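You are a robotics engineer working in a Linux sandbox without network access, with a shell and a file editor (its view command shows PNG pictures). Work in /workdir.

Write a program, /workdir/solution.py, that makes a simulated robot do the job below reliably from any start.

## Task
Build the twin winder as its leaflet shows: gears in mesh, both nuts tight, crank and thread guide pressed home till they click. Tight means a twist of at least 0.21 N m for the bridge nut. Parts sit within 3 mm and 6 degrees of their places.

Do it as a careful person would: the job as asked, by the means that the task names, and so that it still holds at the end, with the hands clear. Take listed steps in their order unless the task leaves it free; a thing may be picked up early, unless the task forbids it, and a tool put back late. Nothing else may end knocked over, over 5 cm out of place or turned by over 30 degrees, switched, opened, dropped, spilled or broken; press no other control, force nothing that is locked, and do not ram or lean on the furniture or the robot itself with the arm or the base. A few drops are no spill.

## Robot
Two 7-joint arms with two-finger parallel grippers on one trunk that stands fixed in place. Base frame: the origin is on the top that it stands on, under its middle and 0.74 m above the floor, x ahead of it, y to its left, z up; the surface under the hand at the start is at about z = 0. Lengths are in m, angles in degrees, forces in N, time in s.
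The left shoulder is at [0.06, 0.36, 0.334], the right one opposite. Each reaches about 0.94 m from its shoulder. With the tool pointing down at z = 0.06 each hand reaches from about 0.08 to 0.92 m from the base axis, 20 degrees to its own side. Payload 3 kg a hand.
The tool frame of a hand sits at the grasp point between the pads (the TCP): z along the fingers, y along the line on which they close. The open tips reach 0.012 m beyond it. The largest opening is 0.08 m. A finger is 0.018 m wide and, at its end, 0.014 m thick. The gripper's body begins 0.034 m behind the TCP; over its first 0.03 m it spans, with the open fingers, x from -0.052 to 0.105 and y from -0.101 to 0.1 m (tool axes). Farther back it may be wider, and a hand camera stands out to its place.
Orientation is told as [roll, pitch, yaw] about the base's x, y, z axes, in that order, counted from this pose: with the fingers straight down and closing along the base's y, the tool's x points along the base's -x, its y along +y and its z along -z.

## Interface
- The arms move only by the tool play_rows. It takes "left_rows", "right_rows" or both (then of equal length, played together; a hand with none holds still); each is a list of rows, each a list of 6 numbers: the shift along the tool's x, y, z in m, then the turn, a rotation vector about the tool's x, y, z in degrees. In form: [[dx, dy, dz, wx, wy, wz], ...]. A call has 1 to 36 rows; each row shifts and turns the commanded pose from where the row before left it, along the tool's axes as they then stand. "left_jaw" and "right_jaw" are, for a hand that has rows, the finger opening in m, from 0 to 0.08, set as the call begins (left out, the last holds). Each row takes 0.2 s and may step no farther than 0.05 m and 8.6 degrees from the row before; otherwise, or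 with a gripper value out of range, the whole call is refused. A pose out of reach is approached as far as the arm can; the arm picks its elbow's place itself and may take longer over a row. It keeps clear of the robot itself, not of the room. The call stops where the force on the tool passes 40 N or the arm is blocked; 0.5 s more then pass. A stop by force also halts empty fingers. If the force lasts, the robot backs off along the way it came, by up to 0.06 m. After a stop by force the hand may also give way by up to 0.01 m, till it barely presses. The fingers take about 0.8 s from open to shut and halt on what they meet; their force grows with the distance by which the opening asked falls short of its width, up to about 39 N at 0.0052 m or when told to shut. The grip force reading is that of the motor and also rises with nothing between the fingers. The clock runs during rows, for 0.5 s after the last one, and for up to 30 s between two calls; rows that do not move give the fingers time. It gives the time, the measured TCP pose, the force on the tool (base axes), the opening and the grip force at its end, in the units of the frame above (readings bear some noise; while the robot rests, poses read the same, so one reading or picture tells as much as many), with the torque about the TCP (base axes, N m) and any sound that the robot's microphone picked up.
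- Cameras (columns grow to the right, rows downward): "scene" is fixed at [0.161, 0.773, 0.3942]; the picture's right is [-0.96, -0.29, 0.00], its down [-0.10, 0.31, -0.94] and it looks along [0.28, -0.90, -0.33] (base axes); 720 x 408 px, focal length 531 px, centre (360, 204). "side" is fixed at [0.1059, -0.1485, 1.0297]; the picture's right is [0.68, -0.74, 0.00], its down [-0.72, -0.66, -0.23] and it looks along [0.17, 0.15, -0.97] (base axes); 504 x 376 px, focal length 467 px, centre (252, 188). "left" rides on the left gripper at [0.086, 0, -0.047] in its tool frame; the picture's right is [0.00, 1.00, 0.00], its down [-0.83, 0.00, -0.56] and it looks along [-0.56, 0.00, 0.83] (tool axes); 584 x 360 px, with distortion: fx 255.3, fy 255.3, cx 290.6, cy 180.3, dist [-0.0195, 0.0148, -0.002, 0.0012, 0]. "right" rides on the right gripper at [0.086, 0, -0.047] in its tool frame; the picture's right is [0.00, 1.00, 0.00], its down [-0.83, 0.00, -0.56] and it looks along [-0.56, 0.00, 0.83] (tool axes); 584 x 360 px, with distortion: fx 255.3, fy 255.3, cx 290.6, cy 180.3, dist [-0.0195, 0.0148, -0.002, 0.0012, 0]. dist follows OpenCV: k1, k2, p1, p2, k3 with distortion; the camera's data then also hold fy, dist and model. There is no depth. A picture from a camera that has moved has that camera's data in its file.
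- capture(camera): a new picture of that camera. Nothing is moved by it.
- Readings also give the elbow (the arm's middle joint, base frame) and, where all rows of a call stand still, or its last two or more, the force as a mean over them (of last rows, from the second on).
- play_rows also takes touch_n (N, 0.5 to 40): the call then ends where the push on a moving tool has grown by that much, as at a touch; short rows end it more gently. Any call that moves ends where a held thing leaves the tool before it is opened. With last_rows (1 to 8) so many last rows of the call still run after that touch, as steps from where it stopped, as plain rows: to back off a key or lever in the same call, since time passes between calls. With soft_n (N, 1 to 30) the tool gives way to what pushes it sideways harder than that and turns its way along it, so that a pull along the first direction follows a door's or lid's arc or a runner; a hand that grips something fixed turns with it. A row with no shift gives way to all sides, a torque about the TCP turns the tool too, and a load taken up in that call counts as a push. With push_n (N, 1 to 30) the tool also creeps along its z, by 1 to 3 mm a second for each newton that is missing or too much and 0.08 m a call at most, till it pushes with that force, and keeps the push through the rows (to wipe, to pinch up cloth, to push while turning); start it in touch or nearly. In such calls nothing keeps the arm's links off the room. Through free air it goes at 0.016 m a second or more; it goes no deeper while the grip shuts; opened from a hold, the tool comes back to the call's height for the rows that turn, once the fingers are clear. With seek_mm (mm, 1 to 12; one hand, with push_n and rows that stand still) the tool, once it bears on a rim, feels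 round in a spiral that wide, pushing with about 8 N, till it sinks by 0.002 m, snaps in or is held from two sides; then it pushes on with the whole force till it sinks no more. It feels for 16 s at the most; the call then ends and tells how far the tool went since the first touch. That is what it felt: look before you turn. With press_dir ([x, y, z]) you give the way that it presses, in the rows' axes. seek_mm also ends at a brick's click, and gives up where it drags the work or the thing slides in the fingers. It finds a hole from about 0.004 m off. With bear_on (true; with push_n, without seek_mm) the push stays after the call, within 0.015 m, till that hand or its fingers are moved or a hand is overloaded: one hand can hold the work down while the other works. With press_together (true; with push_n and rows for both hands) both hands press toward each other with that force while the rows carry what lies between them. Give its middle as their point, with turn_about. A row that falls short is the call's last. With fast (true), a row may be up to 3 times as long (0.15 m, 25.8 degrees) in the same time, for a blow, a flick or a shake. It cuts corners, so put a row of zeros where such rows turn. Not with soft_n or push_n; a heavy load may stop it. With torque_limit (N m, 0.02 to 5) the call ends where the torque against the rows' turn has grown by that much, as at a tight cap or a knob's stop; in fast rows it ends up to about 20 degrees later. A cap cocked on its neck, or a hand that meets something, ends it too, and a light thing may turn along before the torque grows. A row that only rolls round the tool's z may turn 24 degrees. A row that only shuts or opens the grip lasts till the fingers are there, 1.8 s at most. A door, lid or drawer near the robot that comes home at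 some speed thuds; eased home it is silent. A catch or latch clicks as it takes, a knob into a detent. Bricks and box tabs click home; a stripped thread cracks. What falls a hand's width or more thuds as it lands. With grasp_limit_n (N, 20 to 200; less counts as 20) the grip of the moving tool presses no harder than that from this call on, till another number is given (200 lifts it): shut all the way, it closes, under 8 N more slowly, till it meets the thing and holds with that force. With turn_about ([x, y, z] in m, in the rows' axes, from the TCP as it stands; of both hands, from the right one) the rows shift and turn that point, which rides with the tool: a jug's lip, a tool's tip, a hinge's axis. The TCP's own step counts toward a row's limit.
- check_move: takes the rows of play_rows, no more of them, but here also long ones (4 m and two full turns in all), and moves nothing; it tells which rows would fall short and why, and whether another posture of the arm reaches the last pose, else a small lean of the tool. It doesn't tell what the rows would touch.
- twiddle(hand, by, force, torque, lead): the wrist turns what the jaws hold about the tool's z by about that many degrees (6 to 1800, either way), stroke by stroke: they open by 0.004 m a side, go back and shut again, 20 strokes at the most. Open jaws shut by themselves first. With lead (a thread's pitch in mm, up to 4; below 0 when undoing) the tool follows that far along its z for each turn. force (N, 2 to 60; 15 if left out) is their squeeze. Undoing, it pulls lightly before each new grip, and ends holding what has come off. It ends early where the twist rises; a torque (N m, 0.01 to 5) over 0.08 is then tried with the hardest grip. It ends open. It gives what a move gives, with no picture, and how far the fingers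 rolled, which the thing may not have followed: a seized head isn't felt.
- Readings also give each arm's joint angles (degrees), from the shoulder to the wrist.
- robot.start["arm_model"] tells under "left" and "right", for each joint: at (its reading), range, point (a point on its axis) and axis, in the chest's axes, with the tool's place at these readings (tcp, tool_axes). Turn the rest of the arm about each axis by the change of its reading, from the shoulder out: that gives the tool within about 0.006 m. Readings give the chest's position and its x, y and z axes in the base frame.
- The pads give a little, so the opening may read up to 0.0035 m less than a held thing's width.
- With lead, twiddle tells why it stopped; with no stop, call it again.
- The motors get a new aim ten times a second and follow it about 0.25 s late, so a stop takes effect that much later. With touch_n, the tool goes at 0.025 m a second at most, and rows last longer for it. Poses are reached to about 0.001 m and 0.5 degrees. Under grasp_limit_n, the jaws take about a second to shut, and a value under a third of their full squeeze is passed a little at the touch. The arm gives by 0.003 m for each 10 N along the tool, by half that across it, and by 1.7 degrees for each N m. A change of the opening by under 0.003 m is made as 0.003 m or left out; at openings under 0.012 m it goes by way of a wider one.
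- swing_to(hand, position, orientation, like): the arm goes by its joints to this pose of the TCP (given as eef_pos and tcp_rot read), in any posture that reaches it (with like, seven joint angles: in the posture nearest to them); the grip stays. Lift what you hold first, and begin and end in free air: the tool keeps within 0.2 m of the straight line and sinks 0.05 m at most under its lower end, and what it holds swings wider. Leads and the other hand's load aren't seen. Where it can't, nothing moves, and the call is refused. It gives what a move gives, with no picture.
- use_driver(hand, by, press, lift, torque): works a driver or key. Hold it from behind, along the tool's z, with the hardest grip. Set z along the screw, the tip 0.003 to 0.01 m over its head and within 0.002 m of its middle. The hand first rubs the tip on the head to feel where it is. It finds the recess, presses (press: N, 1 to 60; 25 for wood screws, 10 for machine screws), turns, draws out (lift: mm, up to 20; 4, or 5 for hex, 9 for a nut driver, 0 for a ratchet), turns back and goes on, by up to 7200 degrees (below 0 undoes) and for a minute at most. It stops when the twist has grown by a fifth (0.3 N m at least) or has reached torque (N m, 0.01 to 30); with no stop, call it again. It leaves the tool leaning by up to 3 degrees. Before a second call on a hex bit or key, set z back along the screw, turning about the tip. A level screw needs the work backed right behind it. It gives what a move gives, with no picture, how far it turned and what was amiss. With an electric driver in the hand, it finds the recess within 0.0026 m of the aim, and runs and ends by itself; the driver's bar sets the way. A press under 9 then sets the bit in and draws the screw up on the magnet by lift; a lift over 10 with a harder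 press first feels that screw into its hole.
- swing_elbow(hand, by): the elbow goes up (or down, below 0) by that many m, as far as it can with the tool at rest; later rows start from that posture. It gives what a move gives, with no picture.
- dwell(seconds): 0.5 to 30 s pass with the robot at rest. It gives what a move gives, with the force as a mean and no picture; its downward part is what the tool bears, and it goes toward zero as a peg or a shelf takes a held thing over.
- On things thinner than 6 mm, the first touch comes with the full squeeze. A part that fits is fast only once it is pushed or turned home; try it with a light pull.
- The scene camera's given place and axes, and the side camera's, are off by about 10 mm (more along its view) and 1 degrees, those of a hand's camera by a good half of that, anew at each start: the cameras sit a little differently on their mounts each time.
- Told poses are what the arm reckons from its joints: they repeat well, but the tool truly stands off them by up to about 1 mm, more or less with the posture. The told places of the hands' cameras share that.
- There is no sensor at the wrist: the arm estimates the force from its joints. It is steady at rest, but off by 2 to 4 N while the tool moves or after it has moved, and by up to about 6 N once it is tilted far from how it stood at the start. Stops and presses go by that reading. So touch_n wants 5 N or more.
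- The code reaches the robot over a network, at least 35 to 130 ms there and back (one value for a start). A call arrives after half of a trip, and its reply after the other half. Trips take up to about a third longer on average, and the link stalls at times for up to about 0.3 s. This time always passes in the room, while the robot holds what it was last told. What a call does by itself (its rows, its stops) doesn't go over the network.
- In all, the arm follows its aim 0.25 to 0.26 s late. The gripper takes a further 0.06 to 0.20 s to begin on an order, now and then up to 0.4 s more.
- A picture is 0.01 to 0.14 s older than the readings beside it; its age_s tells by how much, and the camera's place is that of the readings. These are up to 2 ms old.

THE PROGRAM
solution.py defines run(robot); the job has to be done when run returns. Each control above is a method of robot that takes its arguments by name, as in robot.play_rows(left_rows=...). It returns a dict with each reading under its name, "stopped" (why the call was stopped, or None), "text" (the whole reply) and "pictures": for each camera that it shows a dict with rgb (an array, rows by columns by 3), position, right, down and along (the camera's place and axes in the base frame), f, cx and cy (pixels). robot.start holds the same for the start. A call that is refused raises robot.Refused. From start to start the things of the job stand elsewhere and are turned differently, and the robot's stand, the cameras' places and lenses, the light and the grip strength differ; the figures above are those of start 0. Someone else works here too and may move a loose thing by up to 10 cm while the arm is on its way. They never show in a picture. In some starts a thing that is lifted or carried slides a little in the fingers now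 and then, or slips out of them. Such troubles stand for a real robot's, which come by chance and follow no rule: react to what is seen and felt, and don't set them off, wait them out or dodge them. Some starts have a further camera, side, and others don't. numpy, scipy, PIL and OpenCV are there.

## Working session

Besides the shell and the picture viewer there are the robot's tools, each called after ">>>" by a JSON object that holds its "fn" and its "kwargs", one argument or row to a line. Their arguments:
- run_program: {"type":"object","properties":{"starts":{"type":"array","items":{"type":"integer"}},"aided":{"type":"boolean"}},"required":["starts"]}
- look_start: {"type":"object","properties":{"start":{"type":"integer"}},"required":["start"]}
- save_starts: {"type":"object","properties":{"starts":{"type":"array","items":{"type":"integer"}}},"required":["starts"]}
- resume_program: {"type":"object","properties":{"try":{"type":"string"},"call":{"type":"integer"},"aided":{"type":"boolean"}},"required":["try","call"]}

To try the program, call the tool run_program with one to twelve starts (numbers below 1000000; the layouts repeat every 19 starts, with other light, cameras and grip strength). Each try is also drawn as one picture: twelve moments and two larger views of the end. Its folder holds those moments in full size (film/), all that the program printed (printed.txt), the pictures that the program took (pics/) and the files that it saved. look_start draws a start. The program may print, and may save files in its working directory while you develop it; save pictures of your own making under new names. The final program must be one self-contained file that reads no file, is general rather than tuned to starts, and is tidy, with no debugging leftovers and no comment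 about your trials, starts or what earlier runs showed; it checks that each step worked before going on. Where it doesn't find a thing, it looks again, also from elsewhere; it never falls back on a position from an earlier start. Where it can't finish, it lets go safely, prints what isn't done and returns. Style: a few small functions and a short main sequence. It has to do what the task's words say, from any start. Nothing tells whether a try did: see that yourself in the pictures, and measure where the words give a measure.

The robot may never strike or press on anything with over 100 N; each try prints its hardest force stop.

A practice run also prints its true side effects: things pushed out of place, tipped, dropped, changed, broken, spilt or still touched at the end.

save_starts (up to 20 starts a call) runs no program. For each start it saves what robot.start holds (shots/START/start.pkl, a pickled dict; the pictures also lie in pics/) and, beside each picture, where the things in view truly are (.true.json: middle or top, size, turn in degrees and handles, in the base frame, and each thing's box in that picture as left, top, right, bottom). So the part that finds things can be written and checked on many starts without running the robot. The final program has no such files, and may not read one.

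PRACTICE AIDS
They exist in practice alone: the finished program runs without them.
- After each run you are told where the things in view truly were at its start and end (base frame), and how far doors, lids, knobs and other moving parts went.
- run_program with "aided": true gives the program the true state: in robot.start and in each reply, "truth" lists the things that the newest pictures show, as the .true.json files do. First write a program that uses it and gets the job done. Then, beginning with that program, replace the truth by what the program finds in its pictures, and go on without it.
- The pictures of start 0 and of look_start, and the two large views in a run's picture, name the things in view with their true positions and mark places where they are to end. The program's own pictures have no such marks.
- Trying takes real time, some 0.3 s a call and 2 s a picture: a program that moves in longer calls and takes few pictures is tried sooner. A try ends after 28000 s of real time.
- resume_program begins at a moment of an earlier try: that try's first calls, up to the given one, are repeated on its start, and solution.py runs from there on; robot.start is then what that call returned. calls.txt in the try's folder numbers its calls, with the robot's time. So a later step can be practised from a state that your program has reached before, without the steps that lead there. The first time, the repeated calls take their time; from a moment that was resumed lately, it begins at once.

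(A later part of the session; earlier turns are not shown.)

```bash
cd /workdir && cat src/d_see.py src/f_arm.py
```

```text
# ---------------------------------------------------------------- seeing


class View:
    """An undistorted picture with the camera's pose. `screens` are the shapes that may hide things in it."""

    def __init__(self, picture, arm):
        self.lens = np.array([[picture["f"], 0, picture["cx"]],
                              [0, picture.get("fy", picture["f"]), picture["cy"]], [0, 0, 1]])
        self.size = picture["rgb"].shape[1::-1]
        maps = cv2.initUndistortRectifyMap(self.lens, np.array(picture.get("dist", np.zeros(5)), float), None,
                                           self.lens, self.size, cv2.CV_32FC1)
        self.rgb = cv2.remap(np.ascontiguousarray(picture["rgb"]), *maps, cv2.INTER_CUBIC,
                             borderMode=cv2.BORDER_REPLICATE)
        self.log = np.log(cv2.GaussianBlur(self.rgb.astype(np.float32), (0, 0), 0.6) + 40)
        self.told = shift(*np.multiply(picture["position"], 1000))
        axes = np.transpose([picture["right"], picture["down"], picture["along"]])
        self.told[:3, :3] = Rotation.from_matrix(axes).as_matrix()
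        self.screens = []
        self.correct(arm)

    def correct(self, arm):
        self.pose, self.palette = arm.told_error @ self.told @ arm.mount_error, arm.palette

    def pixels(self, in_camera):
        return (in_camera @ self.lens.T)[..., :2] / np.maximum(in_camera[..., 2:], 1e-3)

    def project(self, points):
        return self.pixels(apply(inv(self.pose), points))

    def on_level(self, pixels, level):
        rays = np.c_[pixels, np.ones(len(pixels))] @ inv(self.lens).T @ self.pose[:3, :3].T
        return self.pose[:3, 3] + rays * (level - self.pose[2, 3]) / np.minimum(rays[:, 2:], -0.01)

    def paints(self):
        return self.palette[tuple(cv2.split(cv2.GaussianBlur(self.rgb, (0, 0), 0.6) // 4))]

    def blurred(self, image=None):
        """This view with its picture, or another in its place, blurred enough to smooth a gear's teeth."""
        view = copy.copy(self)
        view.log = cv2.GaussianBlur(self.log if image is None else image, (0, 0), 1.6)
        return view

    def shows(self, points, screens=()):
        pixels = self.project(points)
        shown = ((pixels > 4) & (pixels < np.subtract(self.size, 5))).all(-1)
        for shape, pose in [*self.screens, *screens]:
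            local = apply(inv(pose), np.r_[points[shown], [self.pose[:3, 3]]])
            shown[shown] = ~shape.hides(local[:-1], local[-1])
        return shown


def sample(image, pixels):
    """Image values at an array of places that has two leading axes."""
    return cv2.remap(image, pixels.astype(np.float32), None, cv2.INTER_LINEAR, borderMode=cv2.BORDER_REPLICATE)


def palette_for(mat_colour):
    """A table of the likeliest paint for every colour, for a camera that shows the mat in this log colour."""
    colours = np.log(np.indices((64, 64, 64)).transpose(1, 2, 3, 0) * 4 + 41.5) - mat_colour
    colours = colours @ [[1 / 3, 1, 0.5], [1 / 3, -1, 0.5], [1 / 3, 0, -1]]
    return np.argmax([(8 + (((colours - paint[:3]) / paint[3:]) ** 2).sum(-1)) ** -6 / np.prod(paint[3:])
                      for paint in PAINTS.values()], 0).astype(np.uint8)


def outline_in(view, shape, pose, screens=()):
    """The shape's visible edge points (in its own frame), their pixels and their normals in the picture."""
    relative = inv(view.pose) @ pose
    points, tangents = shape.contour(inv(relative)[:3, 3])
    shown = view.shows(apply(pose, points), screens)
    points, tangents = points[shown], tangents[shown]
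    pixels = view.pixels(apply(relative, points))
    along = unit(view.pixels(apply(relative, points + 0.1 * tangents)) - pixels)
    return points, pixels, along[:, ::-1] * [1, -1]


def nearest_edges(view, pixels, normals, reach):
    """How far along each normal the best edge lies, and how clear it is."""
    steps = np.arange(-reach - 1, reach + 1.1, 0.5)
    profile = sample(view.log, pixels[:, None] + steps[:, None] * normals[:, None])
    slope = norm(profile[:, 2:] - profile[:, :-2], axis=-1)
    before, peak, after = slope[:, :-2], slope[:, 1:-1], slope[:, 2:]
    clear = (peak >= before) * (peak > after) * peak ** 2 / (peak ** 2 + 0.05 ** 2)
    best = np.arange(len(pixels)), (clear * np.exp(-(steps[2:-2] / reach) ** 2)).argmax(1)
    between = 0.25 * (after - before)[best] / np.maximum((2 * peak - before - after)[best], 1e-6)
    return steps[2:-2][best[1]] + np.clip(between, -0.25, 0.25), clear[best]


def fit(shape, views, model, spread, reaches, screens=(), start=0.0):
    """Finds the numbers for which model(numbers, view), the shape's pose, lies on the pictures' edges.

    `spread` tells how far from zero each number is expected, `reaches` how far to look for edges in each round.
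    """
    spread = np.array(spread, float)
    numbers = np.zeros(len(spread)) + start
    for reach in reaches:
        slopes, misses, weights = [np.zeros((0, len(spread)))], [[]], [[]]
        for view in views:
            points, pixels, normals = outline_in(view, shape, model(numbers, view), screens)
            if len(points):
                varied = np.array([model(numbers + 0.01 * step, view) for step in np.eye(len(spread))])
                slopes.append(((view.project(apply(varied, points)) - pixels) * normals).sum(-1).T / 0.01)
                miss, clear = nearest_edges(view, pixels, normals, reach)
                misses.append(miss)
                weights.append(clear)
        slopes, misses, weights = map(np.concatenate, (slopes, misses, weights))
        step = np.zeros(len(spread))
        for tolerance in (reach, reach / 2, reach / 4, reach / 4):
            weighed = slopes.T * weights / (1 + ((misses - slopes @ step) / tolerance) ** 2) ** 2 / reach ** 2
            step = np.linalg.solve(weighed @ slopes + np.diag(spread ** -2), weighed @ misses - numbers / spread ** 2)
        numbers = numbers + step
    return numbers


def likeness(shape, pose, views, screens=()):
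    """From 0 to 1: how well the pictures' edges and paints bear out that the shape is there."""
    edges, paints = [np.zeros(5)], [[0]]
    for view in views:
        _, pixels, normals = outline_in(view, shape, pose, screens)
        if len(pixels):
            miss, clear = nearest_edges(view, pixels, normals, 2.5)
            edges.append(clear * np.exp(-(miss / 1.5) ** 2))
        points, paint = shape.surface((inv(pose) @ view.pose)[:3, 3], pose[2, :3])
        shown = view.shows(apply(pose, points), screens)
        columns, rows = view.project(apply(pose, points[shown])).round().astype(int).T
        paints.append(view.paints[rows, columns] == paint[shown])
    return np.concatenate(edges).mean() * min(1, 0.5 + 1.2 * np.concatenate(paints).mean())


def closest_views(views, point, count):
    views = [view for view in views if view.shows(point[None])[0]]
    return sorted(views, key=lambda view: norm(view.pose[:3, 3] - point))[:count]


class PaintCloud:
    """For each small cell over the table: the share of the views that show each paint there."""
    CELL, CORNER, CELLS = 2.5, np.array([-60, -640, -2.5]), (280, 480, 36)

    def __init__(self, views, ground):
        self.ground = ground(np.mgrid[:self.CELLS[0], :self.CELLS[1], :1].T[0] * self.CELL + self.CORNER)
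        votes = np.zeros((*self.CELLS[::-1], PART_PAINTS + 1), np.uint8)
        for view in views:
            grid = np.mgrid[3:view.size[0]:6, 3:view.size[1]:6].T
            open_table = view.shows(view.on_level(grid.reshape(-1, 2), 0)).reshape(grid.shape[:2])
            usable = cv2.resize(cv2.erode(open_table.astype(np.uint8), None), view.size)
            marks = np.dstack([view.paints == paint for paint in range(PART_PAINTS)] + [usable]) * usable[..., None]
            for level, layer in enumerate(votes):
                to_picture = view.lens @ (inv(view.pose) @ shift(*self.CORNER) @ shift(z=level * self.CELL))[:3]
                layer += cv2.warpPerspective(marks, to_picture[:, [0, 1, 3]] * [self.CELL, self.CELL, 1],
                                             self.CELLS[:2], flags=cv2.WARP_INVERSE_MAP | cv2.INTER_NEAREST)
        for layer in votes:
            layer[:] = layer * np.float32(255) / (layer[..., -1:] + np.float32(1))
        self.shares = votes

    def cells(self, points):
        cells = np.clip((points - self.CORNER) / self.CELL + 0.5, 0, np.subtract(self.CELLS, 1)).astype(int)
        return cells[..., 2], cells[..., 1], cells[..., 0]

    def lumps(self, paint, radius):
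        """The places where the paint is thick over about that radius, the thickest first."""
        shares = ndimage.uniform_filter(self.shares[..., paint], (2, 3, 3))
        thick = cv2.GaussianBlur((shares.max(0) / 255) ** 3, (0, 0), 0.6 * radius / self.CELL)
        rows, columns = np.nonzero((thick == ndimage.maximum_filter(thick, 11)) & (thick > 0.06))
        cells = np.c_[columns, rows, np.average(np.indices((self.CELLS[2], len(rows)))[0], 0,
                                                (shares[:, rows, columns] + 1.0) ** 8)]
        return cells[np.argsort(-thick[rows, columns])] * self.CELL + self.CORNER

    def rise(self, points):
        """How far each set of points has to go up to rest on the ground."""
        return (self.ground[self.cells(points)[1:]] - points[..., 2]).max(-1)

    def best_pose(self, shape, place, turns):
        """The resting pose near the place in which the shape's upper faces best match the paints, and how well."""
        skin = shape.skin[np.linspace(0, len(shape.skin) - 1, 80).astype(int)]
        turns = turns @ shift(*-shape.centre[0])
        points = apply(turns, skin[:, :3] - skin[:, 3:6])[:, None]
        rims = apply(turns, shape.rims[::3, :3])[:, None]
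        weights = np.clip(turns[:, None, 2, :3] @ skin[:, 3:6].T + 0.3, 0, 1)
        places = np.tile(place, (len(turns), 1))
        for stride in (4.5, 1.5) if shape.radius[0] < 20 else (22, 6, 1.5):
            places = places[:, None] + stride * flat_grid(2)
            places[..., 2] += self.rise(places[:, :, None] + rims)
            shares = self.shares[(*self.cells(places[:, :, None] + points), shape.paints[skin[:, 6].astype(int)])]
            scores = (shares * weights).sum(-1) / weights.sum(-1) / 255
            places = places[np.arange(len(turns)), scores.argmax(1)]
        best = scores.max(1).argmax()
        return scores.max(), shift(*places[best]) @ turns[best]


def flat_grid(count):
    return np.mgrid[-count:count + 1, -count:count + 1, :1].reshape(3, -1).T.astype(float)


def best_shift(shape, pose, views, offsets, screens=()):
    """The pose, shifted by that offset which puts most of its outline on edges."""
    scores = np.zeros(len(offsets))
    for view in views:
        points, _, normals = outline_in(view, shape, pose, screens)
        if len(points):
            pixels = view.project(apply(pose, points) + offsets[:, None])
            across, along = (((sample(view.log, pixels + step) - sample(view.log, pixels - step)) ** 2).sum(-1)
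                             for step in (normals, normals[:, ::-1] * [1, -1]))
            scores += (across / (across + 4 * along + 0.1 ** 2)).sum(1)
    return shift(*offsets[np.argmax(scores - 1e-3 * norm(offsets, axis=1))]) @ pose

# ---------------------------------------------------------------- the robot's body

SIDES = ("left", "right")
CAMERA_AT, CAMERA_ALONG = np.array([86.0, 0, -47]), np.array([-0.562, 0, 0.827])
PALM = Shape(box(23, 102, -57, -34), box(31, 104, -122, -56), box(12, 19, -74, -39, x=-41),
             box(5, 15, -82, -42.5, x=95), box(12, 15, -80, -48, x=95), box(19.5, 15, -74, -57, x=95),
             box(30, 7, -102, -62, x=55), rod(47, -290, -100), box(45, 45, -165, -110, x=-22, y=22), spacing=14)
# The trunk and an arm's foot, with the margins that the robot keeps from them.
TRUNK = Shape(rod(52, 0, 80), box(102, 32, 76, 108, x=-25), rod(36, 80, 800), box(70, 20, 100, 800, x=-70), spacing=20)
FOOT = Shape(rod(102, 0, 162), box(80, 102, 0, 120, x=-80), rod(85, 162, 260), spacing=20)


@functools.cache
def fingers(opening):
    return Shape(*(box(half_x, (outer - inner) / 2, foot, top, y=side * (opening + inner + outer) / 2)
                   for side in (-1, 1) for half_x, inner, outer, foot, top in
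                   ((9, 0, 14.5, -6.5, 12), (10, 8, 20, -15, -6.5), (10.5, 12, 27, -36, -15))), spacing=5)


def hand_at(tool, opening):
    return [(PALM, tool), (fingers(round(opening)), tool)]


def clearance(moving, standing, limit=12.0):
    """The least gap between (shape, poses) pairs and (shape, pose) pairs, for each of the poses."""
    least = np.full(len(moving[0][1]), limit)
    for shape, poses in moving:
        inverses = inv(poses)
        for other, pose in standing:
            small, large, ways = (shape, other, inv(pose) @ poses) if shape.size < other.size else (other, shape, inverses @ pose)
            near = np.flatnonzero((least > -3) & (large.distance(apply(ways, small.middle[None]))[:, 0] < small.size + limit))
            if len(near):
                points = (np.float32(ways[near, :3]).reshape(-1, 4) @ small.points).reshape(len(near), 3, -1)
                x, y, z = (abs(points[:, i] - float(large.middle[i])) < float(large.half[i]) + limit for i in range(3))
                index, at = np.nonzero(x & y & z)
                np.minimum.at(least, near[index], large.distance(points[index, :, at]))
    return least


class Chain:
    """One arm's kinematics, with balls for its links. Joint angles come in batches."""

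    def __init__(self, model, chest):
        self.at, self.range = np.array(model["at"]), np.array(model["range"])
        self.points = apply(chest, np.multiply(model["point"], 1000))
        self.axes = unit(np.array(model["axis"]) @ chest[:3, :3].T)
        self.cross = np.cross(self.axes[:, None], -np.eye(3))
        self.tool = shift(*np.multiply(model["tcp"], 1000))
        self.tool[:3, :3] = Rotation.from_matrix(np.transpose(model["tool_axes"])).as_matrix()
        self.tool = chest @ self.tool
        shoulder, _, upper, elbow, wrist = self.points[:5]
        forearm = self.axes[4] * ((elbow - wrist) @ self.axes[4])
        outward = self.axes[5] * np.sign(np.cross(self.tool[:3, 3] - wrist, self.tool[:3, 2]) @ self.axes[5])
        balls = [*((0, shoulder + k * self.axes[1], 68) for k in (-70, 0, 70)), (0, shoulder - [0, 0, 100], 75),
                 *((2, shoulder + k * (upper - shoulder), 68) for k in (0.35, 0.6, 0.85)),
                 *((2, elbow + k * self.axes[3], 62) for k in (-55, 55)),
                 *((4, wrist + k * forearm, 60) for k in (0.85, 0.65)),
                 *((4, wrist + k * forearm + out * outward, 50) for k, out in ((0.45, 35), (0.22, 75), (0, 80), (0, 0))),
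                 *((6, self.tool[:3, 3] - back * self.tool[:3, 2], 52) for back in (245, 170))]
        self.links, self.centres, self.radii = map(np.array, zip(*balls))
        self.foot = shift(*shoulder[:2])

    def motions(self, joints):
        """How each link has moved from where the model shows it."""
        angles = np.radians(joints - self.at)[..., None, None]
        moves = np.zeros((*joints.shape, 4, 4))
        moves[..., :3, :3] = np.eye(3) + np.sin(angles) * self.cross + (1 - np.cos(angles)) * (self.cross @ self.cross)
        moves[..., :3, 3] = self.points - (moves[..., :3, :3] @ self.points[..., None])[..., 0]
        moves[..., 3, 3] = 1
        for i in range(1, 7):
            moves[:, i] = moves[:, i - 1] @ moves[:, i]
        return moves

    def balls(self, joints):
        return apply(self.motions(joints)[:, self.links], self.centres[:, None])[:, :, 0]

    def margin(self, joints):
        return np.minimum(joints - self.range[:, 0], self.range[:, 1] - joints)

    def solve(self, targets, joints, rounds, relax=0.0):
        """Joint angles for the tool poses and whether they reach. `relax` eases them away from their ends."""
        for i in range(rounds):
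            moves = self.motions(joints)
            tool = moves[:, 6] @ self.tool
            miss = np.c_[(targets - tool)[:, :3, 3] / 300, np.radians(rotvec(targets[:, :3, :3] @ tool[:, :3, :3].mT))]
            axes = (moves[..., :3, :3] @ self.axes[..., None])[..., 0]
            levers = tool[:, None, :3, 3] - apply(moves, self.points[:, None])[:, :, 0]
            slopes = np.concatenate([np.cross(axes, levers) / 300, axes], -1)
            ease = np.exp((self.range[:, 0] - joints) / 12) - np.exp((joints - self.range[:, 1]) / 12)
            free = np.clip(self.margin(joints) / 25, 0.02, 1)[..., None] ** 2
            ease = (ease - joints * [0, 0, 0.002, 0, 0, 0, 0])[..., None] * relax * (i < rounds - 5)
            jacobian = np.swapaxes(slopes, 1, 2)
            push = np.linalg.solve(jacobian @ (free * slopes) + 0.0003 * np.eye(6), miss[..., None] - jacobian @ ease)
            step = np.degrees((ease + free * slopes @ push)[..., 0])
            joints = np.clip(joints + step / np.maximum(1, abs(step).max(1, keepdims=True) / 30),
                             self.range[:, 0] + 2, self.range[:, 1] - 2)
        return joints, norm(miss, axis=1) < 0.004

    def seeds(self, targets):
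        """A spread of postures that face the targets, as starting points for solve."""
        postures = np.array([[0, 10, 0, 130, 0, 40, 0], [0, 20, 0, 110, 70, 50, 0], [0, 20, 0, 110, -70, 50, 0],
                             *([0, lean, a, 155, b, 55, 0] for a in (-70, 70) for lean, b in ((45, -1.2 * a), (-45, 1.2 * a)))], float)
        joints = np.tile(postures, (len(targets), 1))
        targets = np.repeat(targets, len(postures), 0)

        def bearing(poses):
            return np.degrees(np.arctan2(*(poses[:, 1::-1, 3] - self.points[0, 1::-1]).T))

        joints[:, 0] = wrapped((bearing(targets) - bearing(self.motions(joints)[:, 6] @ self.tool)) * self.axes[0, 2])
        rest = inv(self.motions(joints)[:, 6] @ self.tool) @ targets
        roll = np.degrees(np.arctan2(rest[:, 1, 0] - rest[:, 0, 1], rest[:, 0, 0] + rest[:, 1, 1]))
        middle = self.range[6].mean()
        joints[:, 6] = middle + wrapped(roll * (self.axes[6] @ self.tool[:3, 2]) - middle)
        return np.clip(joints, *self.range.T).reshape(-1, len(postures), 7)

    def tools(self, joints):
        return self.motions(joints)[:, 6] @ self.tool

    def stages(self, start, end):
        """Postures on the way between two, so close together that the tool goes nearly straight from one to the next."""
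        way = self.tools(np.linspace(start, end, 13))[:, :3, 3]
        bulge = way - np.linspace(way[0], way[-1], 13)
        return np.linspace(start, end, 2 + int(max(norm(bulge, axis=1).max() / 140, -bulge[:, 2].min() / 35) ** 0.5))[1:]

    def own_room(self, joints, furniture):
        """The least gap: of the links to the furniture, of wrist and hand to the upper arm, of the elbow to the middle."""
        balls = self.balls(joints)
        gaps = [shape.distance(apply(inv(pose), balls[:, 7:])) - self.radii[7:] for shape, pose in furniture]
        gaps.append((norm(balls[:, 11:, None] - balls[:, None, :6], axis=-1) - self.radii[:6]).min(2) - self.radii[11:])
        gaps.append(PALM.distance(apply(inv(self.tools(joints)), balls[:, :6])) - self.radii[:6])
        gaps.append(balls[:, 7:9, 1] * np.sign(self.foot[1, 3]) - 55)
        return np.hstack(gaps).min(1)

    def shared_room(self, joints, other, other_joints):
        """The least gap between this arm and the other one, but for that between the two hands."""
        mine, theirs = self.balls(joints), other.balls(other_joints)
        gaps = [(norm(mine[:, :, None] - theirs[:, None], axis=-1) - self.radii).min(2),
                PALM.distance(apply(inv(self.tools(joints)), theirs)),
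                PALM.distance(apply(inv(other.tools(other_joints)), mine))]
        return (np.min(gaps, 0) - self.radii).min(1) - 14
```

```bash
cd /workdir && cat src/g_robot.py src/h_bench.py
```

```text
# ---------------------------------------------------------------- driving one arm

REST = np.array([0, -8, 0, 143, 0, 50, 0])
# Bends of shoulder, elbow and wrist that hold the hand high over the table.
RAISED = ((-14, 129, 65), (12, 103, 65), (-30, 148, 55), (-25, 105, 75))


class Setback(Exception):
    """A step did not work out as planned."""


class Arm:
    """An arm's readings and moves. `aim` is the pose last commanded, `load` the part in its fingers."""

    def __init__(self, robot, side):
        self.robot, self.side = robot, side
        self.mount_error, self.told_error, self.heard = np.eye(4), np.eye(4), ""
        self.palette = self.load = self.in_hand = self.grasp = self.other = None
        self.knocks = 0
        chest = shift(*np.multiply(robot.start["chest position"], 1000))
        chest[:3, :3] = Rotation.from_matrix(np.transpose(robot.start["chest axes"])).as_matrix()
        self.chain = Chain(robot.start["arm_model"][side], chest)
        self.outward = np.sign(self.chain.foot[1, 3])
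        self.read(robot.start)

    def read(self, reply, aim=None):
        """Takes in a call's readings, and tells whether the call ran to its end."""
        self.reply, self.joints = reply, np.array(reply[f"{self.side}_joint angles"])
        self.gap = reply[f"{self.side}_finger_gap"] * 1000
        self.tool = shift(*np.multiply(reply[f"{self.side}_eef_pos"], 1000))
        self.tool[:3, :3] = Rotation.from_euler("xyz", reply[f"{self.side}_tcp_rot"], degrees=True).as_matrix()
        self.tool = self.told_error @ self.tool @ FLIP
        self.heard += str(reply.get("heard", ""))
        ended = not reply["stopped"] and "out of reach" not in reply["text"]
        self.aim = aim if ended and aim is not None else self.tool
        return ended

    def lag(self):
        """What to add to an aim to make up for how far the tool falls short of it."""
        return self.aim @ inv(self.tool)

    def turned(self, angle):
        """The tool's pose after a turn about the load's axis."""
        return self.tool @ self.in_hand @ turn(z=angle) @ inv(self.in_hand)

    def parked(self):
        return self.tool[1, 3] * self.outward > 480 and abs(self.joints - REST)[1:].max() < 10

    def rest(self, work=np.eye(4)):
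        """A posture out of the other arm's way. Where that works near this shoulder, it faces right away."""
        x, y = (self.chain.foot - work)[:2, 3]
        if np.hypot(x, y) > 280 and self.parked():
            return self.joints
        bearing = 70 if np.hypot(x, y) > 280 else np.clip(np.degrees(np.arctan2(y * self.outward, x)) % 360, 70, 158)
        return np.r_[bearing * self.outward * round(self.chain.axes[0, 2]), REST[1:]]

    def move(self, *targets, step=11.0, jaw=None, wait=0, **options):
        """Goes straight from pose to pose, by at most `step` a row, then waits so many rows. Tells whether it arrived."""
        rows = []
        for start, end in itertools.pairwise([self.aim, *targets]):
            way = inv(start) @ end
            count = int(max(norm(way[:3, 3]) / step, norm(rotvec(way)) / min(8, 2 * step))) + 1
            spin = rotvec(way) / count
            rows += [[*(turn(*-i * spin)[:3, :3] @ way[:3, 3] / count / 1000), *spin] for i in range(count)]
        rows = np.r_[rows, np.zeros((wait, 6))].tolist()
        if jaw is not None:
            options[f"{self.side}_jaw"] = float(np.clip(jaw, 0, 80)) / 1000
        if "push_n" in options:
            options["press_dir"] = (-self.aim[2, :3]).tolist()
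        for at in range(0, len(rows), 36):
            reply = self.robot.play_rows(**{f"{self.side}_rows": rows[at:at + 36]}, **options)
            if not self.read(reply, None if "push_n" in options else targets[-1]):
                return False
        return True

    def swing(self, joints):
        """Goes to the posture by the joints, or else by rows along the same way. Tells whether it arrived."""
        tools = self.chain.tools(np.linspace(self.joints, joints, 13))
        angles = Rotation.from_matrix((tools[-1] @ FLIP)[:3, :3]).as_euler("xyz", degrees=True)
        try:
            self.read(self.robot.swing_to(hand=self.side, position=(tools[-1, :3, 3] / 1000).tolist(),
                                          orientation=angles.tolist(), like=joints.tolist()), self.told_error @ tools[-1])
        except self.robot.Refused:
            self.move(*self.told_error @ tools[1:]); log("  by rows", joints.round(), self.joints)
        if any(word in str(self.reply["stopped"]) for word in ("force", "blocked")):
            self.knocks += 1
            raise Setback(f"the {self.side} arm met something on its way")
        return norm((self.tool - tools[-1])[:3] * [50, 50, 50, 1]) < 8

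    def view(self):
        view = View(self.robot.capture(camera=self.side)["pictures"][self.side], self)
        view.screens.append((fingers(round(self.gap)), self.tool))
        return view

# ---------------------------------------------------------------- the bench: what stands where, and how to get about


class Bench:
    """Both arms and all that is known about the things in front of them."""

    def __init__(self, robot):
        self.robot, self.arms = robot, [Arm(robot, side) for side in SIDES]
        self.arms[0].other, self.arms[1].other = self.arms[::-1]
        self.plate, self.parts = None, [Part(*step) for step in STEPS]

    def clicked(self):
        return any(sound in arm.heard for sound in ("click", "snap") for arm in self.arms)

    def furniture(self):
        room = [(TABLE, np.eye(4)), (BEYOND, shift(y=1150)), (BEYOND, shift(y=-1150)), *self.tall_things()]
        return room if self.plate is None else [*room, (CLOTH, self.plate), (CORNER, self.plate)]

    def tall_things(self):
        body = [(TRUNK, np.eye(4)), *((FOOT, arm.chain.foot) for arm in self.arms)]
        return body if self.plate is None else [*body, (LEAFLET, self.plate @ LEAFLET_POSE)]

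    def things(self, *but):
        kit = [] if self.plate is None else [(shape, self.plate) for shape in (MAT, HOLDERS, PLATE)]
        return kit + [(part.shape, part.pose) for part in self.parts if part.pose is not None and part not in but]

    def around(self, point, radius, *but):
        """What stands on the table or the mat within that radius of the point."""
        return [(shape, pose) for shape, pose in self.things(*but)[1:] + self.tall_things()
                if shape.distance(apply(inv(pose), point[None]))[0] < radius]

    def ground(self, points):
        """The height of the table, the mat or a holder under each point."""
        x, y, _ = np.moveaxis(apply(inv(self.plate), points), -1, 0)
        return np.max([high[2] * ((x > low[0]) & (x < high[0]) & (y > low[1]) & (y < high[1]))
                       for shape in (MAT, HOLDERS) for low, high in zip(shape.low, shape.high)], 0)

    def room(self, arm, joints, other_joints):
        return np.minimum(arm.chain.own_room(joints, self.furniture()),
                          arm.chain.shared_room(joints, arm.other.chain, np.atleast_2d(other_joints)))

    def postures(self, arm, paths, other_joints):
        """For each path of tool poses: how awkward it is at best, and the posture at its start."""
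        seeds = arm.chain.seeds(paths[:, -1])
        chosen, costs = [seeds.reshape(-1, 7)], []
        for poses in np.repeat(paths, seeds.shape[1], 0).swapaxes(0, 1)[::-1]:
            joints, reached = arm.chain.solve(poses, chosen[-1], *((9, 0) if costs else (22, 0.15)))
            room = self.room(arm, joints, other_joints)
            strain = (10 / arm.chain.margin(joints).min(1)) ** 2 + (10 / np.maximum(room, 1)) ** 2
            costs.append(np.where(reached & (room > 2), strain + abs(joints[:, [2, 4]]).sum(1) / 100, np.inf))
            chosen.append(joints)
        costs = np.max(costs, 0).reshape(seeds.shape[:2])
        best = np.arange(len(paths)), costs.argmin(1)
        return costs[best], chosen[-1].reshape(seeds.shape)[best]

    def gaps(self, arm, joints):
        """How much room the arm and its load have to spare in each of the postures."""
        tools = arm.chain.tools(joints)
        moving = hand_at(tools, arm.gap) + ([(arm.load.shape, tools @ arm.in_hand)] if arm.load else [])
        standing = self.furniture() + self.things(arm.load) + hand_at(arm.other.tool, arm.other.gap)
        return np.minimum(self.room(arm, joints, arm.other.joints), clearance(moving, standing) - 5)

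    def routes(self, arm, goal):
        """The free ways to a posture, straight or by raised ones, the shortest first."""
        @functools.cache
        def is_free(start, end):
            count = 10 + int(abs(stops[end] - stops[start]).max() / 5)
            gaps = self.gaps(arm, np.linspace(stops[start], stops[end], count, endpoint=False))
            return (gaps > np.minimum(0, gaps[0] - 2 + np.arange(count))).all()

        straight = np.linspace(arm.joints, goal, 5)
        tools = arm.chain.tools(straight)
        tools[:, 2, 3] = 330
        raised = np.r_[arm.chain.solve(tools, straight, 6)[0],
                       [[joints[0] + joints[2], lean, 0, elbow, 0, wrist, joints[6]] for lean, elbow, wrist in RAISED
                        for joints in (*straight[::2], straight[2] * (np.arange(7) == 6))]]
        stops = np.vstack([arm.joints, raised[self.gaps(arm, raised) > 3], goal])
        routes = [[0, *by, -1] for count in range(3) for by in itertools.permutations(range(1, len(stops) - 1), count)]
        for route in sorted(routes, key=lambda route: (norm(np.diff(stops[route], axis=0), axis=1) + 50).sum()):
            if all(is_free(*leg) for leg in sorted(itertools.pairwise(route), key=min)):
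                yield np.vstack([arm.chain.stages(*leg) for leg in itertools.pairwise(stops[route])])

    def travel(self, arm, joints):
        for attempt in (1, 2, 4):
            routes = list(itertools.islice(self.routes(arm, joints), attempt))
            if abs(joints - arm.joints).max() < 1 or routes and all(map(arm.swing, routes[-1])):
                return
            log("NOWAY", arm.side, len(routes), arm.joints.round(), joints.round(), arm.other.joints.round())
        raise Setback(f"the {arm.side} arm found no way")

    def send(self, arm, joints, work):
        """Clears the other arm away from the place of work and brings this one to the posture."""
        self.travel(arm.other, arm.other.rest(work))
        self.travel(arm, joints)

    def park(self, arm):
        self.travel(arm, arm.rest())

    def view(self, arm):
        view = arm.view()
        view.screens += self.tall_things() + hand_at(arm.other.tool, arm.other.gap)
        return view

    def look(self, arm, point, distance, bearing, slant=34):
        """A view of the point, as nearly as can be towards that bearing and at that slant from straight down."""
        offsets = np.array(list(itertools.product(range(-180, 180, 20), (0, -15, 15), (0, 40, 100))))
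        tools = np.array([shift(*point) @ turn(z=bearing + yaw) @ turn(y=34 - slant + pitch) @ FLIP
                          @ shift(*-CAMERA_AT - (distance + more) * CAMERA_ALONG) for yaw, pitch, more in offsets])
        standing = [*self.furniture(), (TABLE, shift(z=PARTS_TOP)), *hand_at(arm.other.tool, arm.other.gap)]
        free = clearance(hand_at(tools, arm.gap), standing, 20) >= 20
        costs, joints = self.postures(arm, tools[:, None], arm.other.joints)
        costs = np.where(free, costs + norm(offsets / [40, 20, 60], axis=1), np.inf)
        if costs.min() == np.inf:
            raise Setback(f"the {arm.side} arm cannot look there")
        self.travel(arm, joints[costs.argmin()])
        return self.view(arm)
```

```bash
cd /workdir && cat src/i_survey.py src/j_plan.py
```

```text
# ---------------------------------------------------------------- finding the plate and the parts


def blue_patch(view):
    """The mask of the largest blue area."""
    red, _, blue = cv2.split(view.log)
    blueness = blue - red - np.median(blue - red)
    mask = ndimage.binary_opening(blueness > 0.6 * np.percentile(blueness, 99), iterations=2)
    labels, _ = ndimage.label(mask)
    return ndimage.binary_fill_holes(labels == np.bincount(labels[mask], minlength=2)[1:].argmax() + 1)


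def rough_plate(view):
    """Where the blue patch puts the plate, or None if it has not the plate's size."""
    points = view.on_level(np.argwhere(blue_patch(view).T), PLATE_TOP)
    centre, sides, angle = cv2.minAreaRect(points[:, :2].astype(np.float32))
    if np.allclose(sorted(sides), (120, 240), atol=40):
        return shift(*centre) @ turn(z=wrapped(angle + 90 * (sides[0] > sides[1]), 180))
    return None


def find_plate(bench):
    for (x, y), arm in itertools.product(((330, 0), (330, 200), (500, 0), (500, 200)), bench.arms):
        bench.park(arm.other)
        bench.plate = rough_plate(bench.look(arm, (x, y * arm.outward, 0), 450, -60 * arm.outward))
        if bench.plate is not None:
            return
    raise Setback("the base plate is not to be seen")


def mat_colour(views, plate):
    points = np.array([(x, y, MAT_TOP) for x in range(-135, 150, 20) for y in range(-340, 350, 20)])
    points = apply(plate, points[HOLDERS.distance(points) > 15])
    return np.median(np.vstack([sample(view.log, view.project(points)[None])[0][view.shows(points)] for view in views]), 0)


def calibrate(bench, arm):
    """Learns from views of the plate how the arm's camera sits on its mount and how it shows colours."""
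    def plate_as_seen(x, view):
        return view.told @ inv(view.told @ nudge(x[:6])) @ level @ nudge(x[6:])

    looks = ((-170, 250, 34), (-140, 230, 10), (-110, 330, 58), (-80, 240, 34), (-50, 230, 8), (-10, 320, 55),
             (25, 230, 12), (70, 250, 34))
    views = [bench.look(arm, bench.plate[:3, 3], distance, bearing * arm.outward, slant) for bearing, distance, slant in looks]
    level = shift(*bench.plate[:2, 3]) @ turn(z=yaw_of(bench.plate))
    patches = [view.blurred(np.dstack(3 * [blue_patch(view)]).astype(np.float32)) for view in views if view.pose[2, 2] > -0.92]
    spread = [5, 5, 15, 0.7, 0.7, 0.7, 20, 20, 1.5, 0.05, 0.05, 3]
    found = fit(PLATE, patches, plate_as_seen, spread, [40, 30, 20, 12, 8])
    found = fit(PLATE, views, plate_as_seen, spread, [10, 8, 6, 5, 4, 3, 3, 2, 2, 2], start=found)
    seen = level @ nudge(found[6:])
    if arm.other.palette is None:
        bench.plate = shift(*seen[:2, 3]) @ turn(z=yaw_of(seen))
    arm.mount_error, arm.told_error = nudge(found[:6]), shift(*(bench.plate - seen)[:3, 3])
    arm.palette = palette_for(mat_colour(views, bench.plate))
    arm.read(arm.reply)
    for view in views:
        view.correct(arm)
    return views


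def tour(bench, arm):
    """Views of the table from all round, as far as this arm gives them."""
    views = []
    for x, y, bearing in ((-130, -100, -150), (-170, -250, -130), (60, -250, -70), (100, 0, -30), (110, 250, 10),
                          (20, 330, 90), (-60, 400, 170), (-150, 200, -170), (-60, 170, -100)):
        point = (bench.plate[0, 3] + x, bench.plate[1, 3] / 2 + y * arm.outward - 30, 0)
        with contextlib.suppress(Setback):
            views.append(bench.look(arm, point, 310, bearing * arm.outward))
    return views


def middle_of(shape, pose):
    return apply(pose, shape.middle[None])[0]


def refit(shape, pose, views, reaches, screens):
    pivot = shift(*middle_of(shape, pose))
    spread = [4, 4, 0.3, 0.1, 0.1, 10] if tilt_of(pose) % 179 < 1.1 else [4, 4, 3, 15, 15, 15]
    found = fit(shape, views, lambda x, _: pivot @ nudge(x) @ inv(pivot) @ pose, spread, reaches, screens)
    return pivot @ nudge(found) @ inv(pivot) @ pose


def settle(shape, pose, views, screens):
    """A resting part's pose, refined on the pictures' edges, after its likeness."""
    if shape.near_misses:
        pose = max(pose @ [np.eye(4), *shape.near_misses], key=lambda other: likeness(shape, other, views[:3], screens))
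    pose = refit(shape, pose, views, [3, 2.5, 2, 1.5], screens)
    return likeness(shape, pose, views, screens), pose


def shake_down(shape, pose, views, screens, tries):
    """The best pose that the part settles to from this one and from some near it."""
    random, blurred = np.random.default_rng(0), [view.blurred() for view in views]
    best = settle(shape, pose, views, screens)
    for shake in random.normal(0, [2, 2, 1, 12, 12, 20], (tries, 6)) * (np.arange(tries) > 0)[:, None]:
        pivot = shift(*apply(best[1], shape.centre)[0])
        pose = refit(shape.toothless, pivot @ nudge(shake) @ inv(pivot) @ best[1], blurred, [10, 8, 6, 4], screens)
        best = max(best, settle(shape, pose, views, screens), key=first)
        if best[0] > 0.7:
            break
    return best


def turns_at(shape, tilt):
    """Sets of ways in which the shape may lie at this tilt, each set going once round the vertical."""
    yaws = range(0, 360 if tilt % 180 or shape.period > 90 else 1, 15 if shape.size < 100 else 4)
    rolls = range(0, 360 if tilt % 180 and shape.period > 90 else 1, 90)
    return [np.array([turn(z=yaw) @ turn(y=tilt) @ turn(z=roll) for yaw in yaws]) for roll in rolls]


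def sightings(bench, shape, cloud, views, tilts):
    """For each lump of its paint that nothing known explains: how well the shape fits there, and its pose."""
    for place in cloud.lumps(shape.paints[0], min(shape.radius[0], 25)):
        close, known = closest_views(views, place, 6), bench.around(place, 70)
        astray = MAT.distance(apply(inv(bench.plate), place[None]))[0] > 160 or place[2] > 60
        if astray or len(close) < 2 or bench.around(place, 2):
            continue
        guesses = [cloud.best_pose(shape, place, turns) for tilt in tilts for turns in turns_at(shape, tilt)]
        found = []
        for _, pose in sorted((guess for guess in guesses if guess[0] > 0.22), key=first)[-3:]:
            offsets = 1.5 * flat_grid(6)
            offsets[:, 2] = cloud.rise(apply(pose, shape.rims[:, :3]) + offsets[:, None])
            found.append(shake_down(shape, best_shift(shape.toothless, pose, close, offsets, known), close, known, 1))
        if found:
            score, pose = max(found, key=first)
            yield shake_down(shape, pose, close, known, 10) if 0.33 < score < 0.7 and any(tilts) else (score, pose)


def recognise(bench, views):
    """Finds the parts whose poses are not known: those that stand upright first, as most do."""
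    cloud, found = PaintCloud(views, bench.ground), []
    for tilts, least in (([0], 0.6), ([25, 45, 70, 90, 105, 120, 145, 180], 0.48)):
        for shape in dict.fromkeys(part.shape for part in bench.parts if part.pose is None):
            found += [(*sighting, shape) for sighting in sightings(bench, shape, cloud, views, tilts)]
        for score, pose, shape in sorted(found, key=first, reverse=True):
            missing = [part for part in bench.parts if part.pose is None and part.shape is shape]
            if missing and score > least and clearance([(shape, pose[None])], bench.things()[3:])[0] > -3:
                missing[0].pose = pose; missing[0].score = score
    return found


def survey(bench):
    find_plate(bench)
    views = []
    for arm in bench.arms:
        bench.park(arm.other)
        views += calibrate(bench, arm) + tour(bench, arm)
    bar = next(part for part in bench.parts if part.kind == "bar")
    sleepers = bench.plate @ shift(125, 0, 19)
    score, pose = settle(bar.shape, sleepers, closest_views(views, sleepers[:3, 3], 6), [])
    bar.pose = pose if score > 0.6 else None
    recognise(bench, views)
    return views


def look_round(bench, point):
    """Views of the point from all sides, by the arm that is at work or else by the other."""
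    views = []
    for arm in sorted(bench.arms, key=Arm.parked):
        if len(views) < 4:
            bench.travel(arm.other, arm.other.rest(shift(*point)))
            for bearing in range(-160, 180, 60):
                with contextlib.suppress(Setback):
                    views.append(bench.look(arm, point, 250, bearing * arm.outward, 28))
    return views

# ---------------------------------------------------------------- choosing how to hold a part and where to take it

HOVER, STANDOFF = 175, 38
# How far the pads may lie above a hold, beside it and askew: in a firm grip, and in one just fit to shift a part.
FIRM = ((0, 0, 0), (2.7, 0, 0), (5, 0, 0), (6.5, 0, 0))
SCANT = tuple(itertools.product((1, 5, 8.5, 11.5), (0, -5, 5, -10, 10), (0, -7, 7)))
# Frames whose y axes are the ways in which the fingers may close on a part.
ROUND = [turn(z=spin) for spin in range(0, 360, 15)]
ENDS = [turn(x=90), turn(x=-90)]
ALONG_X = [turn(z=90), turn(z=-90)]
# Where a part can be held: the pads' middle, the width there and the ways to close. The first is best to seat it.
HOLDS = {"bush": [(0, 0, 18, 16, ROUND), (0, 0, 0, 16, ROUND), (0, 0, 9, 18, ENDS)],
         "big gear": [(0, 0, 49, 8, ROUND), (0, 0, 62, 8, ROUND), (0, 0, 20, 61, ROUND), (0, 0, 3, 8, ROUND)],
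         "spindle gear": [(0, 0, 36, 15, ROUND), (0, 0, 48, 8, ROUND), (0, 0, 15, 26, ROUND), (0, 0, 3, 8, ROUND)],
         "idler gear": [(0, 0, 36, 15, ROUND), (0, 0, 49, 8, ROUND), (0, 0, 19, 38, ROUND), (0, 0, 3, 8, ROUND)],
         "spacer": [(0, 0, 27, 18, ROUND), (0, 0, 5, 18, ROUND), (0, 0, 16, 32, ENDS)],
         "bar": [(0, y, 7, 32, [turn(y=roll) @ way for roll in (0, -13, 13, -17, 17, -22, 22) for way in ALONG_X])
                 for y in (-20, 20, -10, 10, -30, 30, 0)],
         "nut": [(0, 0, 13, 29.4, ROUND), (0, 0, 5, 29.4, ROUND), (0, 0, 7, 14, ENDS)],
         "guide": [(0, 0, 47, 18, ROUND), (0, 0, 53, 18, ROUND), (0, 0, 21, 10, ROUND), (0, 0, 1, 10, ROUND),
                   (0, 0, 26.5, 53, ENDS)],
         "crank": [(0, 0, 10.5, 20, ROUND), (13.7, 0, 11, 47.3, ALONG_X), (30, 0, 21, 14.6, ROUND),
                   (31, 0, 13.5, 27, ENDS), (0, 0, 5.5, 11, ENDS)],
         **{f"{colour} reel": [(0, 0, 38, 31, ROUND), (0, 0, 10, 31, ROUND), (0, 0, 24, 48, ENDS)] for colour in COLOURS},
         **{f"{colour} bobbin": [(0, 0, 11, 25, ROUND), (0, 0, 2, 25, ROUND), (0, 0, 6.5, 13, ENDS)] for colour in COLOURS}}


@dataclass(eq=False)
class Grasp:
    """The tool's pose in the part's frame, the width held, the opening to come in with and the hold's rank."""
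    tool: np.ndarray
    width: float
    opening: float = 0.0
    cost: float = 0.0
    rank: int = 0

    def alike(self, part):
        """A key shared by the grasps that differ only by a turn of a round part."""
        return (self.width, *self.tool[2].round(1)) if part.shape.period < 90 else self


def hovering(tools):
    tools = tools.copy()
    tools[..., 2, 3] = np.maximum(tools[..., 2, 3], HOVER)
    return tools


def spun(pose, period=15.0):
    """The pose, turned all the way round the vertical through it."""
    pivot = shift(*pose[:3, 3])
    return np.array([pivot @ turn(z=spin) for spin in np.arange(0, 359, period)]) @ inv(pivot) @ pose


def slant_cost(tools):
    return ((180 - tilt_of(tools)) / 35) ** 2 + (3 * tools[..., 2, 1]) ** 2


def tightness(bench, tools, opening, *but):
    """How awkward it is for the hand to be at each of the poses, for lack of room."""
    room, raised = clearance(hand_at(np.r_[tools, shift(z=5) @ tools], opening),
                             bench.things(*but) + bench.furniture(), 6.0).reshape(2, -1)
    return np.where(np.minimum(room, raised) > 0.8, (6 - raised) ** 2 / 10, np.inf)


def strain(bench, arm, tools, standoff=0):
    """How awkward it is for the arm to come down to each of the poses, and its postures above them."""
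    paths = np.stack([hovering(tools @ shift(z=-standoff)), tools], 1)
    return bench.postures(arm, paths, arm.other.rest(tools[0]))


def bite(shape, grips, width):
    """The area over which the shape meets the pad that has less of it."""
    pads = [flat_grid(4)[:, [0, 2, 1]] * 2 + [0, side * (width / 2 - 2), 3] for side in (1, -1)]
    return 4 * np.min([(shape.distance(apply(grips, pad)) < 0).sum(1) for pad in pads], 0)


def grips_on(part, pose, hold, count=500, offsets=FIRM):
    """The best ways to take that hold of the part from above while it has this pose, and their costs."""
    (*point, width, ways), up = hold, pose[2, :3]
    ways = turn(z=np.degrees(np.arctan2(up[1], up[0])) * (ways is ROUND)) @ ways
    turns = np.vstack([ways @ turn(y=lean) @ FLIP @ shift(z=-3) for lean in np.arange(-180, 180, 7.5)])
    turns = turns[(tilt_of(pose @ turns) > 125) & (slant_cost(pose @ turns) < 3.5)]
    grips = np.vstack([shift(*point + rise * up) @ turns @ shift(aside) @ turn(x=skew) for rise, aside, skew in offsets])
    area = bite(part.shape, grips, width)
    off = np.repeat(norm(offsets, axis=1), len(turns))
    costs = np.minimum((off / 5.5) ** 4, off / 2) + (35 / (area + 1)) ** 2 + slant_cost(pose @ grips)
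    costs[(area < 24) | (clearance(hand_at(grips, width + 5), [(part.shape, np.eye(4))], 1.0) < 0.5)] = np.inf
    order = np.argsort(costs)[:min(np.isfinite(costs).sum(), count)]
    return grips[order], costs[order]


def grasps_of(bench, part, count, offsets=FIRM):
    """Those of the best so many grasps of each hold for which there is room round the part."""
    for rank, hold in enumerate(HOLDS[part.kind]):
        grips, costs = grips_on(part, part.pose, hold, count, offsets)
        for at in range(0, len(grips), 100):
            some, width = slice(at, at + 100), hold[3]
            poses = part.pose @ np.r_[grips[some], grips[some] @ shift(z=-STANDOFF)]
            wide, narrow = (tightness(bench, poses, width + spare, part).reshape(2, -1).max(0) + costs[some] + 7 / spare
                            for spare in (14, 7))
            yield from (Grasp(grip, width, width + (14 if a < b else 7), min(a, b), rank)
                        for grip, a, b in zip(grips[some], wide, narrow) if b < np.inf)


class Landing:
    """Setting a part down in one of some poses, which differ by level shifts and turns only."""

    def __init__(self, bench, part, poses, costs=0.0, on_seat=False):
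        self.bench, self.part, self.poses, self.costs, self.on_seat = bench, part, poses, costs, on_seat
        self.known = {}

    def rough_cost(self, grasp):
        slant = slant_cost(self.poses[0] @ grasp.tool)
        return 4 * slant + 1.5 * min(grasp.rank, 2) ** 2 if self.on_seat else slant + 14

    def cost(self, arm, grasp):
        key = arm, grasp.alike(self.part) if self.on_seat else grasp
            self.known[key] = self.plan(arm, grasp)[0]

    def plan(self, arm, grasp):
        """The cost of the best pose for the part so held, that pose and the arm's posture above it."""
        tools = self.poses @ grasp.tool
        costs = self.costs + tightness(self.bench, shift(z=1) @ tools, grasp.width + 7, self.part)
        room = clearance([(self.part.shape, shift(z=4) @ self.poses)], [] if self.on_seat else self.bench.things(self.part))
        free = np.flatnonzero((costs < np.inf) & (room > 2))
        if not len(free):
            return np.inf, None, None
        strains, joints = strain(self.bench, arm, tools[free])
        best = np.argmin(costs[free] + strains)
        return costs[free[best]] + strains[best], self.poses[free[best]], joints[best]


class Handover:
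    """Passing a part to the other hand, which takes it from the top for a landing."""

    def __init__(self, landing):
        self.landing, self.part, self.known = landing, landing.part, {}
        hold = HOLDS[self.part.kind][0]
        self.grips, costs = grips_on(self.part, landing.poses[0], hold)
        self.takes = [Grasp(grip, hold[3], hold[3] + 10, cost) for grip, cost in zip(self.grips, costs)]
        self.costs = costs + [landing.rough_cost(take) for take in self.takes]

    def rough_cost(self, grasp):
        """The giving hand has to leave the top free."""
        top = inv(grasp.tool) @ self.grips[0]
        return 2 + 20 * max(0, top[2, 2] - 0.2) + 0.3 * max(0, 22 - norm(top[:3, 3]))

    def cost(self, arm, grasp):
        key = arm, grasp.alike(self.part)
            self.known[key] = min([cost for cost, _ in self.choices(arm, grasp, 2)], default=np.inf)

    def choices(self, arm, grasp, count):
        """The best grasps for the other hand, after their costs."""
        path = np.vstack([self.grips @ shift(z=-back) for back in (0, 25)])
        giver = hand_at(grasp.tool, grasp.width + 7) + hand_at(grasp.tool @ shift(z=-20), grasp.width + 7)
        room = clearance(hand_at(path, self.takes[0].opening), giver, 9.0).reshape(2, -1).min(0)
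        room = np.minimum(room, clearance(hand_at(self.grips, self.takes[0].width)[1:], giver, 9.0))
        costs = np.where(room > 3, self.costs + (9 - room) ** 2 / 20, np.inf)
        return [(costs[i] + self.landing.cost(arm.other, self.takes[i]), self.takes[i])
                for i in np.argsort(costs)[:count] if costs[i] < np.inf]

    def plan(self, arm, grasp):
        """The cost of the best meeting, the other hand's grasp, and both arms' postures before it closes in."""
        meetings = [(cost + effort, take, *postures) for cost, take in self.choices(arm, grasp, 8)
                    for effort, *postures in [plan_meeting(self.landing.bench, arm, grasp.tool, take.tool)]]
        return min(meetings, key=first, default=(np.inf, None, None, None))


def plan_meeting(bench, arm, giving, taking):
    """How awkward it is for the hands to meet over the plate, each from its own side, and the arms' postures."""
    across = unit(taking[:3, 2] - giving[:3, 2]) * arm.outward
    between = shift(*giving[:3, 3])
    between[:3, :3] = Rotation.align_vectors([across], [[0, 1, 0]])[0].as_matrix()
    poses = np.array([shift(bench.plate[0, 3], 0, 215) @ turn(z=yaw) @ turn(y=roll) @ inv(between)
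                      for yaw in (0, -25, 25) for roll in range(0, 360, 20)])
    standing = [*bench.furniture(), (TABLE, shift(z=PARTS_TOP))]
    poses = poses[clearance(hand_at(poses @ giving, 60) + hand_at(poses @ taking, 60), standing, 20.0) >= 20]
    if not len(poses):
        return np.inf, None, None
    paths = poses[:, None] @ taking @ [shift(z=-2 * STANDOFF), np.eye(4)]
    (mine, joints), (theirs, other_joints) = (bench.postures(hand, path, hand.other.rest())
                                              for hand, path in ((arm, poses[:, None] @ giving), (arm.other, paths)))
    closest, _ = arm.other.chain.solve(paths[:, 1], other_joints, 6)
    costs = np.where(arm.chain.shared_room(joints, arm.other.chain, closest) > 3, mine + theirs, np.inf)
    return costs.min(), joints[costs.argmin()], other_joints[costs.argmin()]


def seat_landings(bench, part, seat):
    """The part on its seat, in all the ways that look the same."""
    ends = [np.eye(4)] + part.shape.reversible * [shift(*part.shape.middle) @ FLIP @ shift(*-part.shape.middle)]
    return [Landing(bench, part, spun(seat, part.shape.period or 15) @ end, on_seat=True) for end in ends]


def mat_landings(bench, part, pose):
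    """The part, resting as in this pose, on the roomiest spot of the mat on either side of the plate."""
    resting = shift(*-middle_of(part.shape, pose)[:2], MAT_TOP - apply(pose, part.shape.rims[:, :3])[:, 2].min()) @ pose
    for side in (1, -1):
        spots = apply(bench.plate, np.array([(x, side * y, 22) for x in range(-110, 100, 15) for y in range(0, 320, 15)]))
        room = np.min([shape.distance(apply(inv(at), spots)) for shape, at in bench.things(part)[1:]], 0)
        spot = spots[np.argmax(np.minimum(room, 70) - abs(spots[:, 1]) / 50 - abs(spots[:, 0] - 330) / 8)]
        poses = spun(shift(*spot[:2])) @ resting
        yield Landing(bench, part, poses, 8.0 * (norm((poses - pose)[:, :3, 2:] * [100, 1], axis=(1, 2)) < 70))


def repetition(part, arm, grasp):
    """The cost of taking hold much as in a try that came to nothing."""
    ways = [inv(tool) @ part.pose @ grasp.tool for hand, tool in part.tried if hand is arm]
    return sum(max(0, 4 - norm(rotvec(way)) / 15) for way in ways if norm(way[:3, 3]) < 20)


def best_pick(bench, part, goals, count, offsets=FIRM):
    """The cost, arm, grasp and first posture of the best way to bring the part to one of the goals, and that goal."""
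    options = sorted(((grasp.cost + goal.rough_cost(grasp), grasp, goal)
                      for grasp in grasps_of(bench, part, count, offsets) for goal in goals), key=first)
    best, efforts = (45,), {}
    while options and options[0][0] + 1 < best[0]:
        batch, options = options[:40], options[40:]
        if new := [grasp for _, grasp, _ in batch if grasp not in efforts]:
            tools = part.pose @ np.array([grasp.tool for grasp in new])
            efforts.update(zip(new, zip(*(zip(*strain(bench, arm, tools, STANDOFF)) for arm in bench.arms))))
        plans = [(cost + effort + 0.5 * arm.parked() + repetition(part, arm, grasp), arm, grasp, joints, goal)
                 for cost, grasp, goal in batch for arm, (effort, joints) in zip(bench.arms, efforts[grasp])]
        for cost, arm, grasp, joints, goal in sorted(plans, key=first):
            if cost + 0.3 < best[0] and len(goal.known) < count / 10:
                best = min(best, (cost + goal.cost(arm, grasp), arm, grasp, joints, goal), key=first)
    return best


def plan_pick(bench, part, seat):
    """The next move: of the part to its seat or to a handier place, or else of a neighbour out of its way."""
    wanted, landings = part, seat_landings(bench, part, seat)
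    goals = [*landings, *map(Handover, landings), *mat_landings(bench, part, part.pose)]
    cost, *plan = best_pick(bench, part, goals, 400)
    if cost > 8:
        cost, *plan = best_pick(bench, part, goals, 1500)
    loose = [(norm((other.pose - part.pose)[:3, 3]), other) for other in bench.parts if not other.fitted and other.pose is not None]
    for distance, other in sorted(loose, key=first):
        if not plan and distance < 100:
            goals = [*mat_landings(bench, other, other.pose)]
            part, (cost, *plan) = other, best_pick(bench, other, goals, *((1000, FIRM) if distance else (10000, SCANT)))
    if not plan:
        wanted.lose(wanted.pose)
        raise Setback(f"the {wanted.kind} is out of reach")
    best=(cost,*plan); log("plan", part.kind, part.pose[:3,3].round(), int(tilt_of(part.pose)), 'air' if isinstance(best[4], Handover) else 'seat' if best[4].on_seat else 'mat', 0, round(best[0], 1), best[1].side, 'slant', int(180-tilt_of(part.pose@best[2].tool)), int(180-tilt_of(getattr(best[4],'landing',best[4]).poses[0]@best[2].tool)), 'at', best[2].tool[:3,3].round(), int(best[2].opening), best[3].astype(int))
    return part, *plan
```

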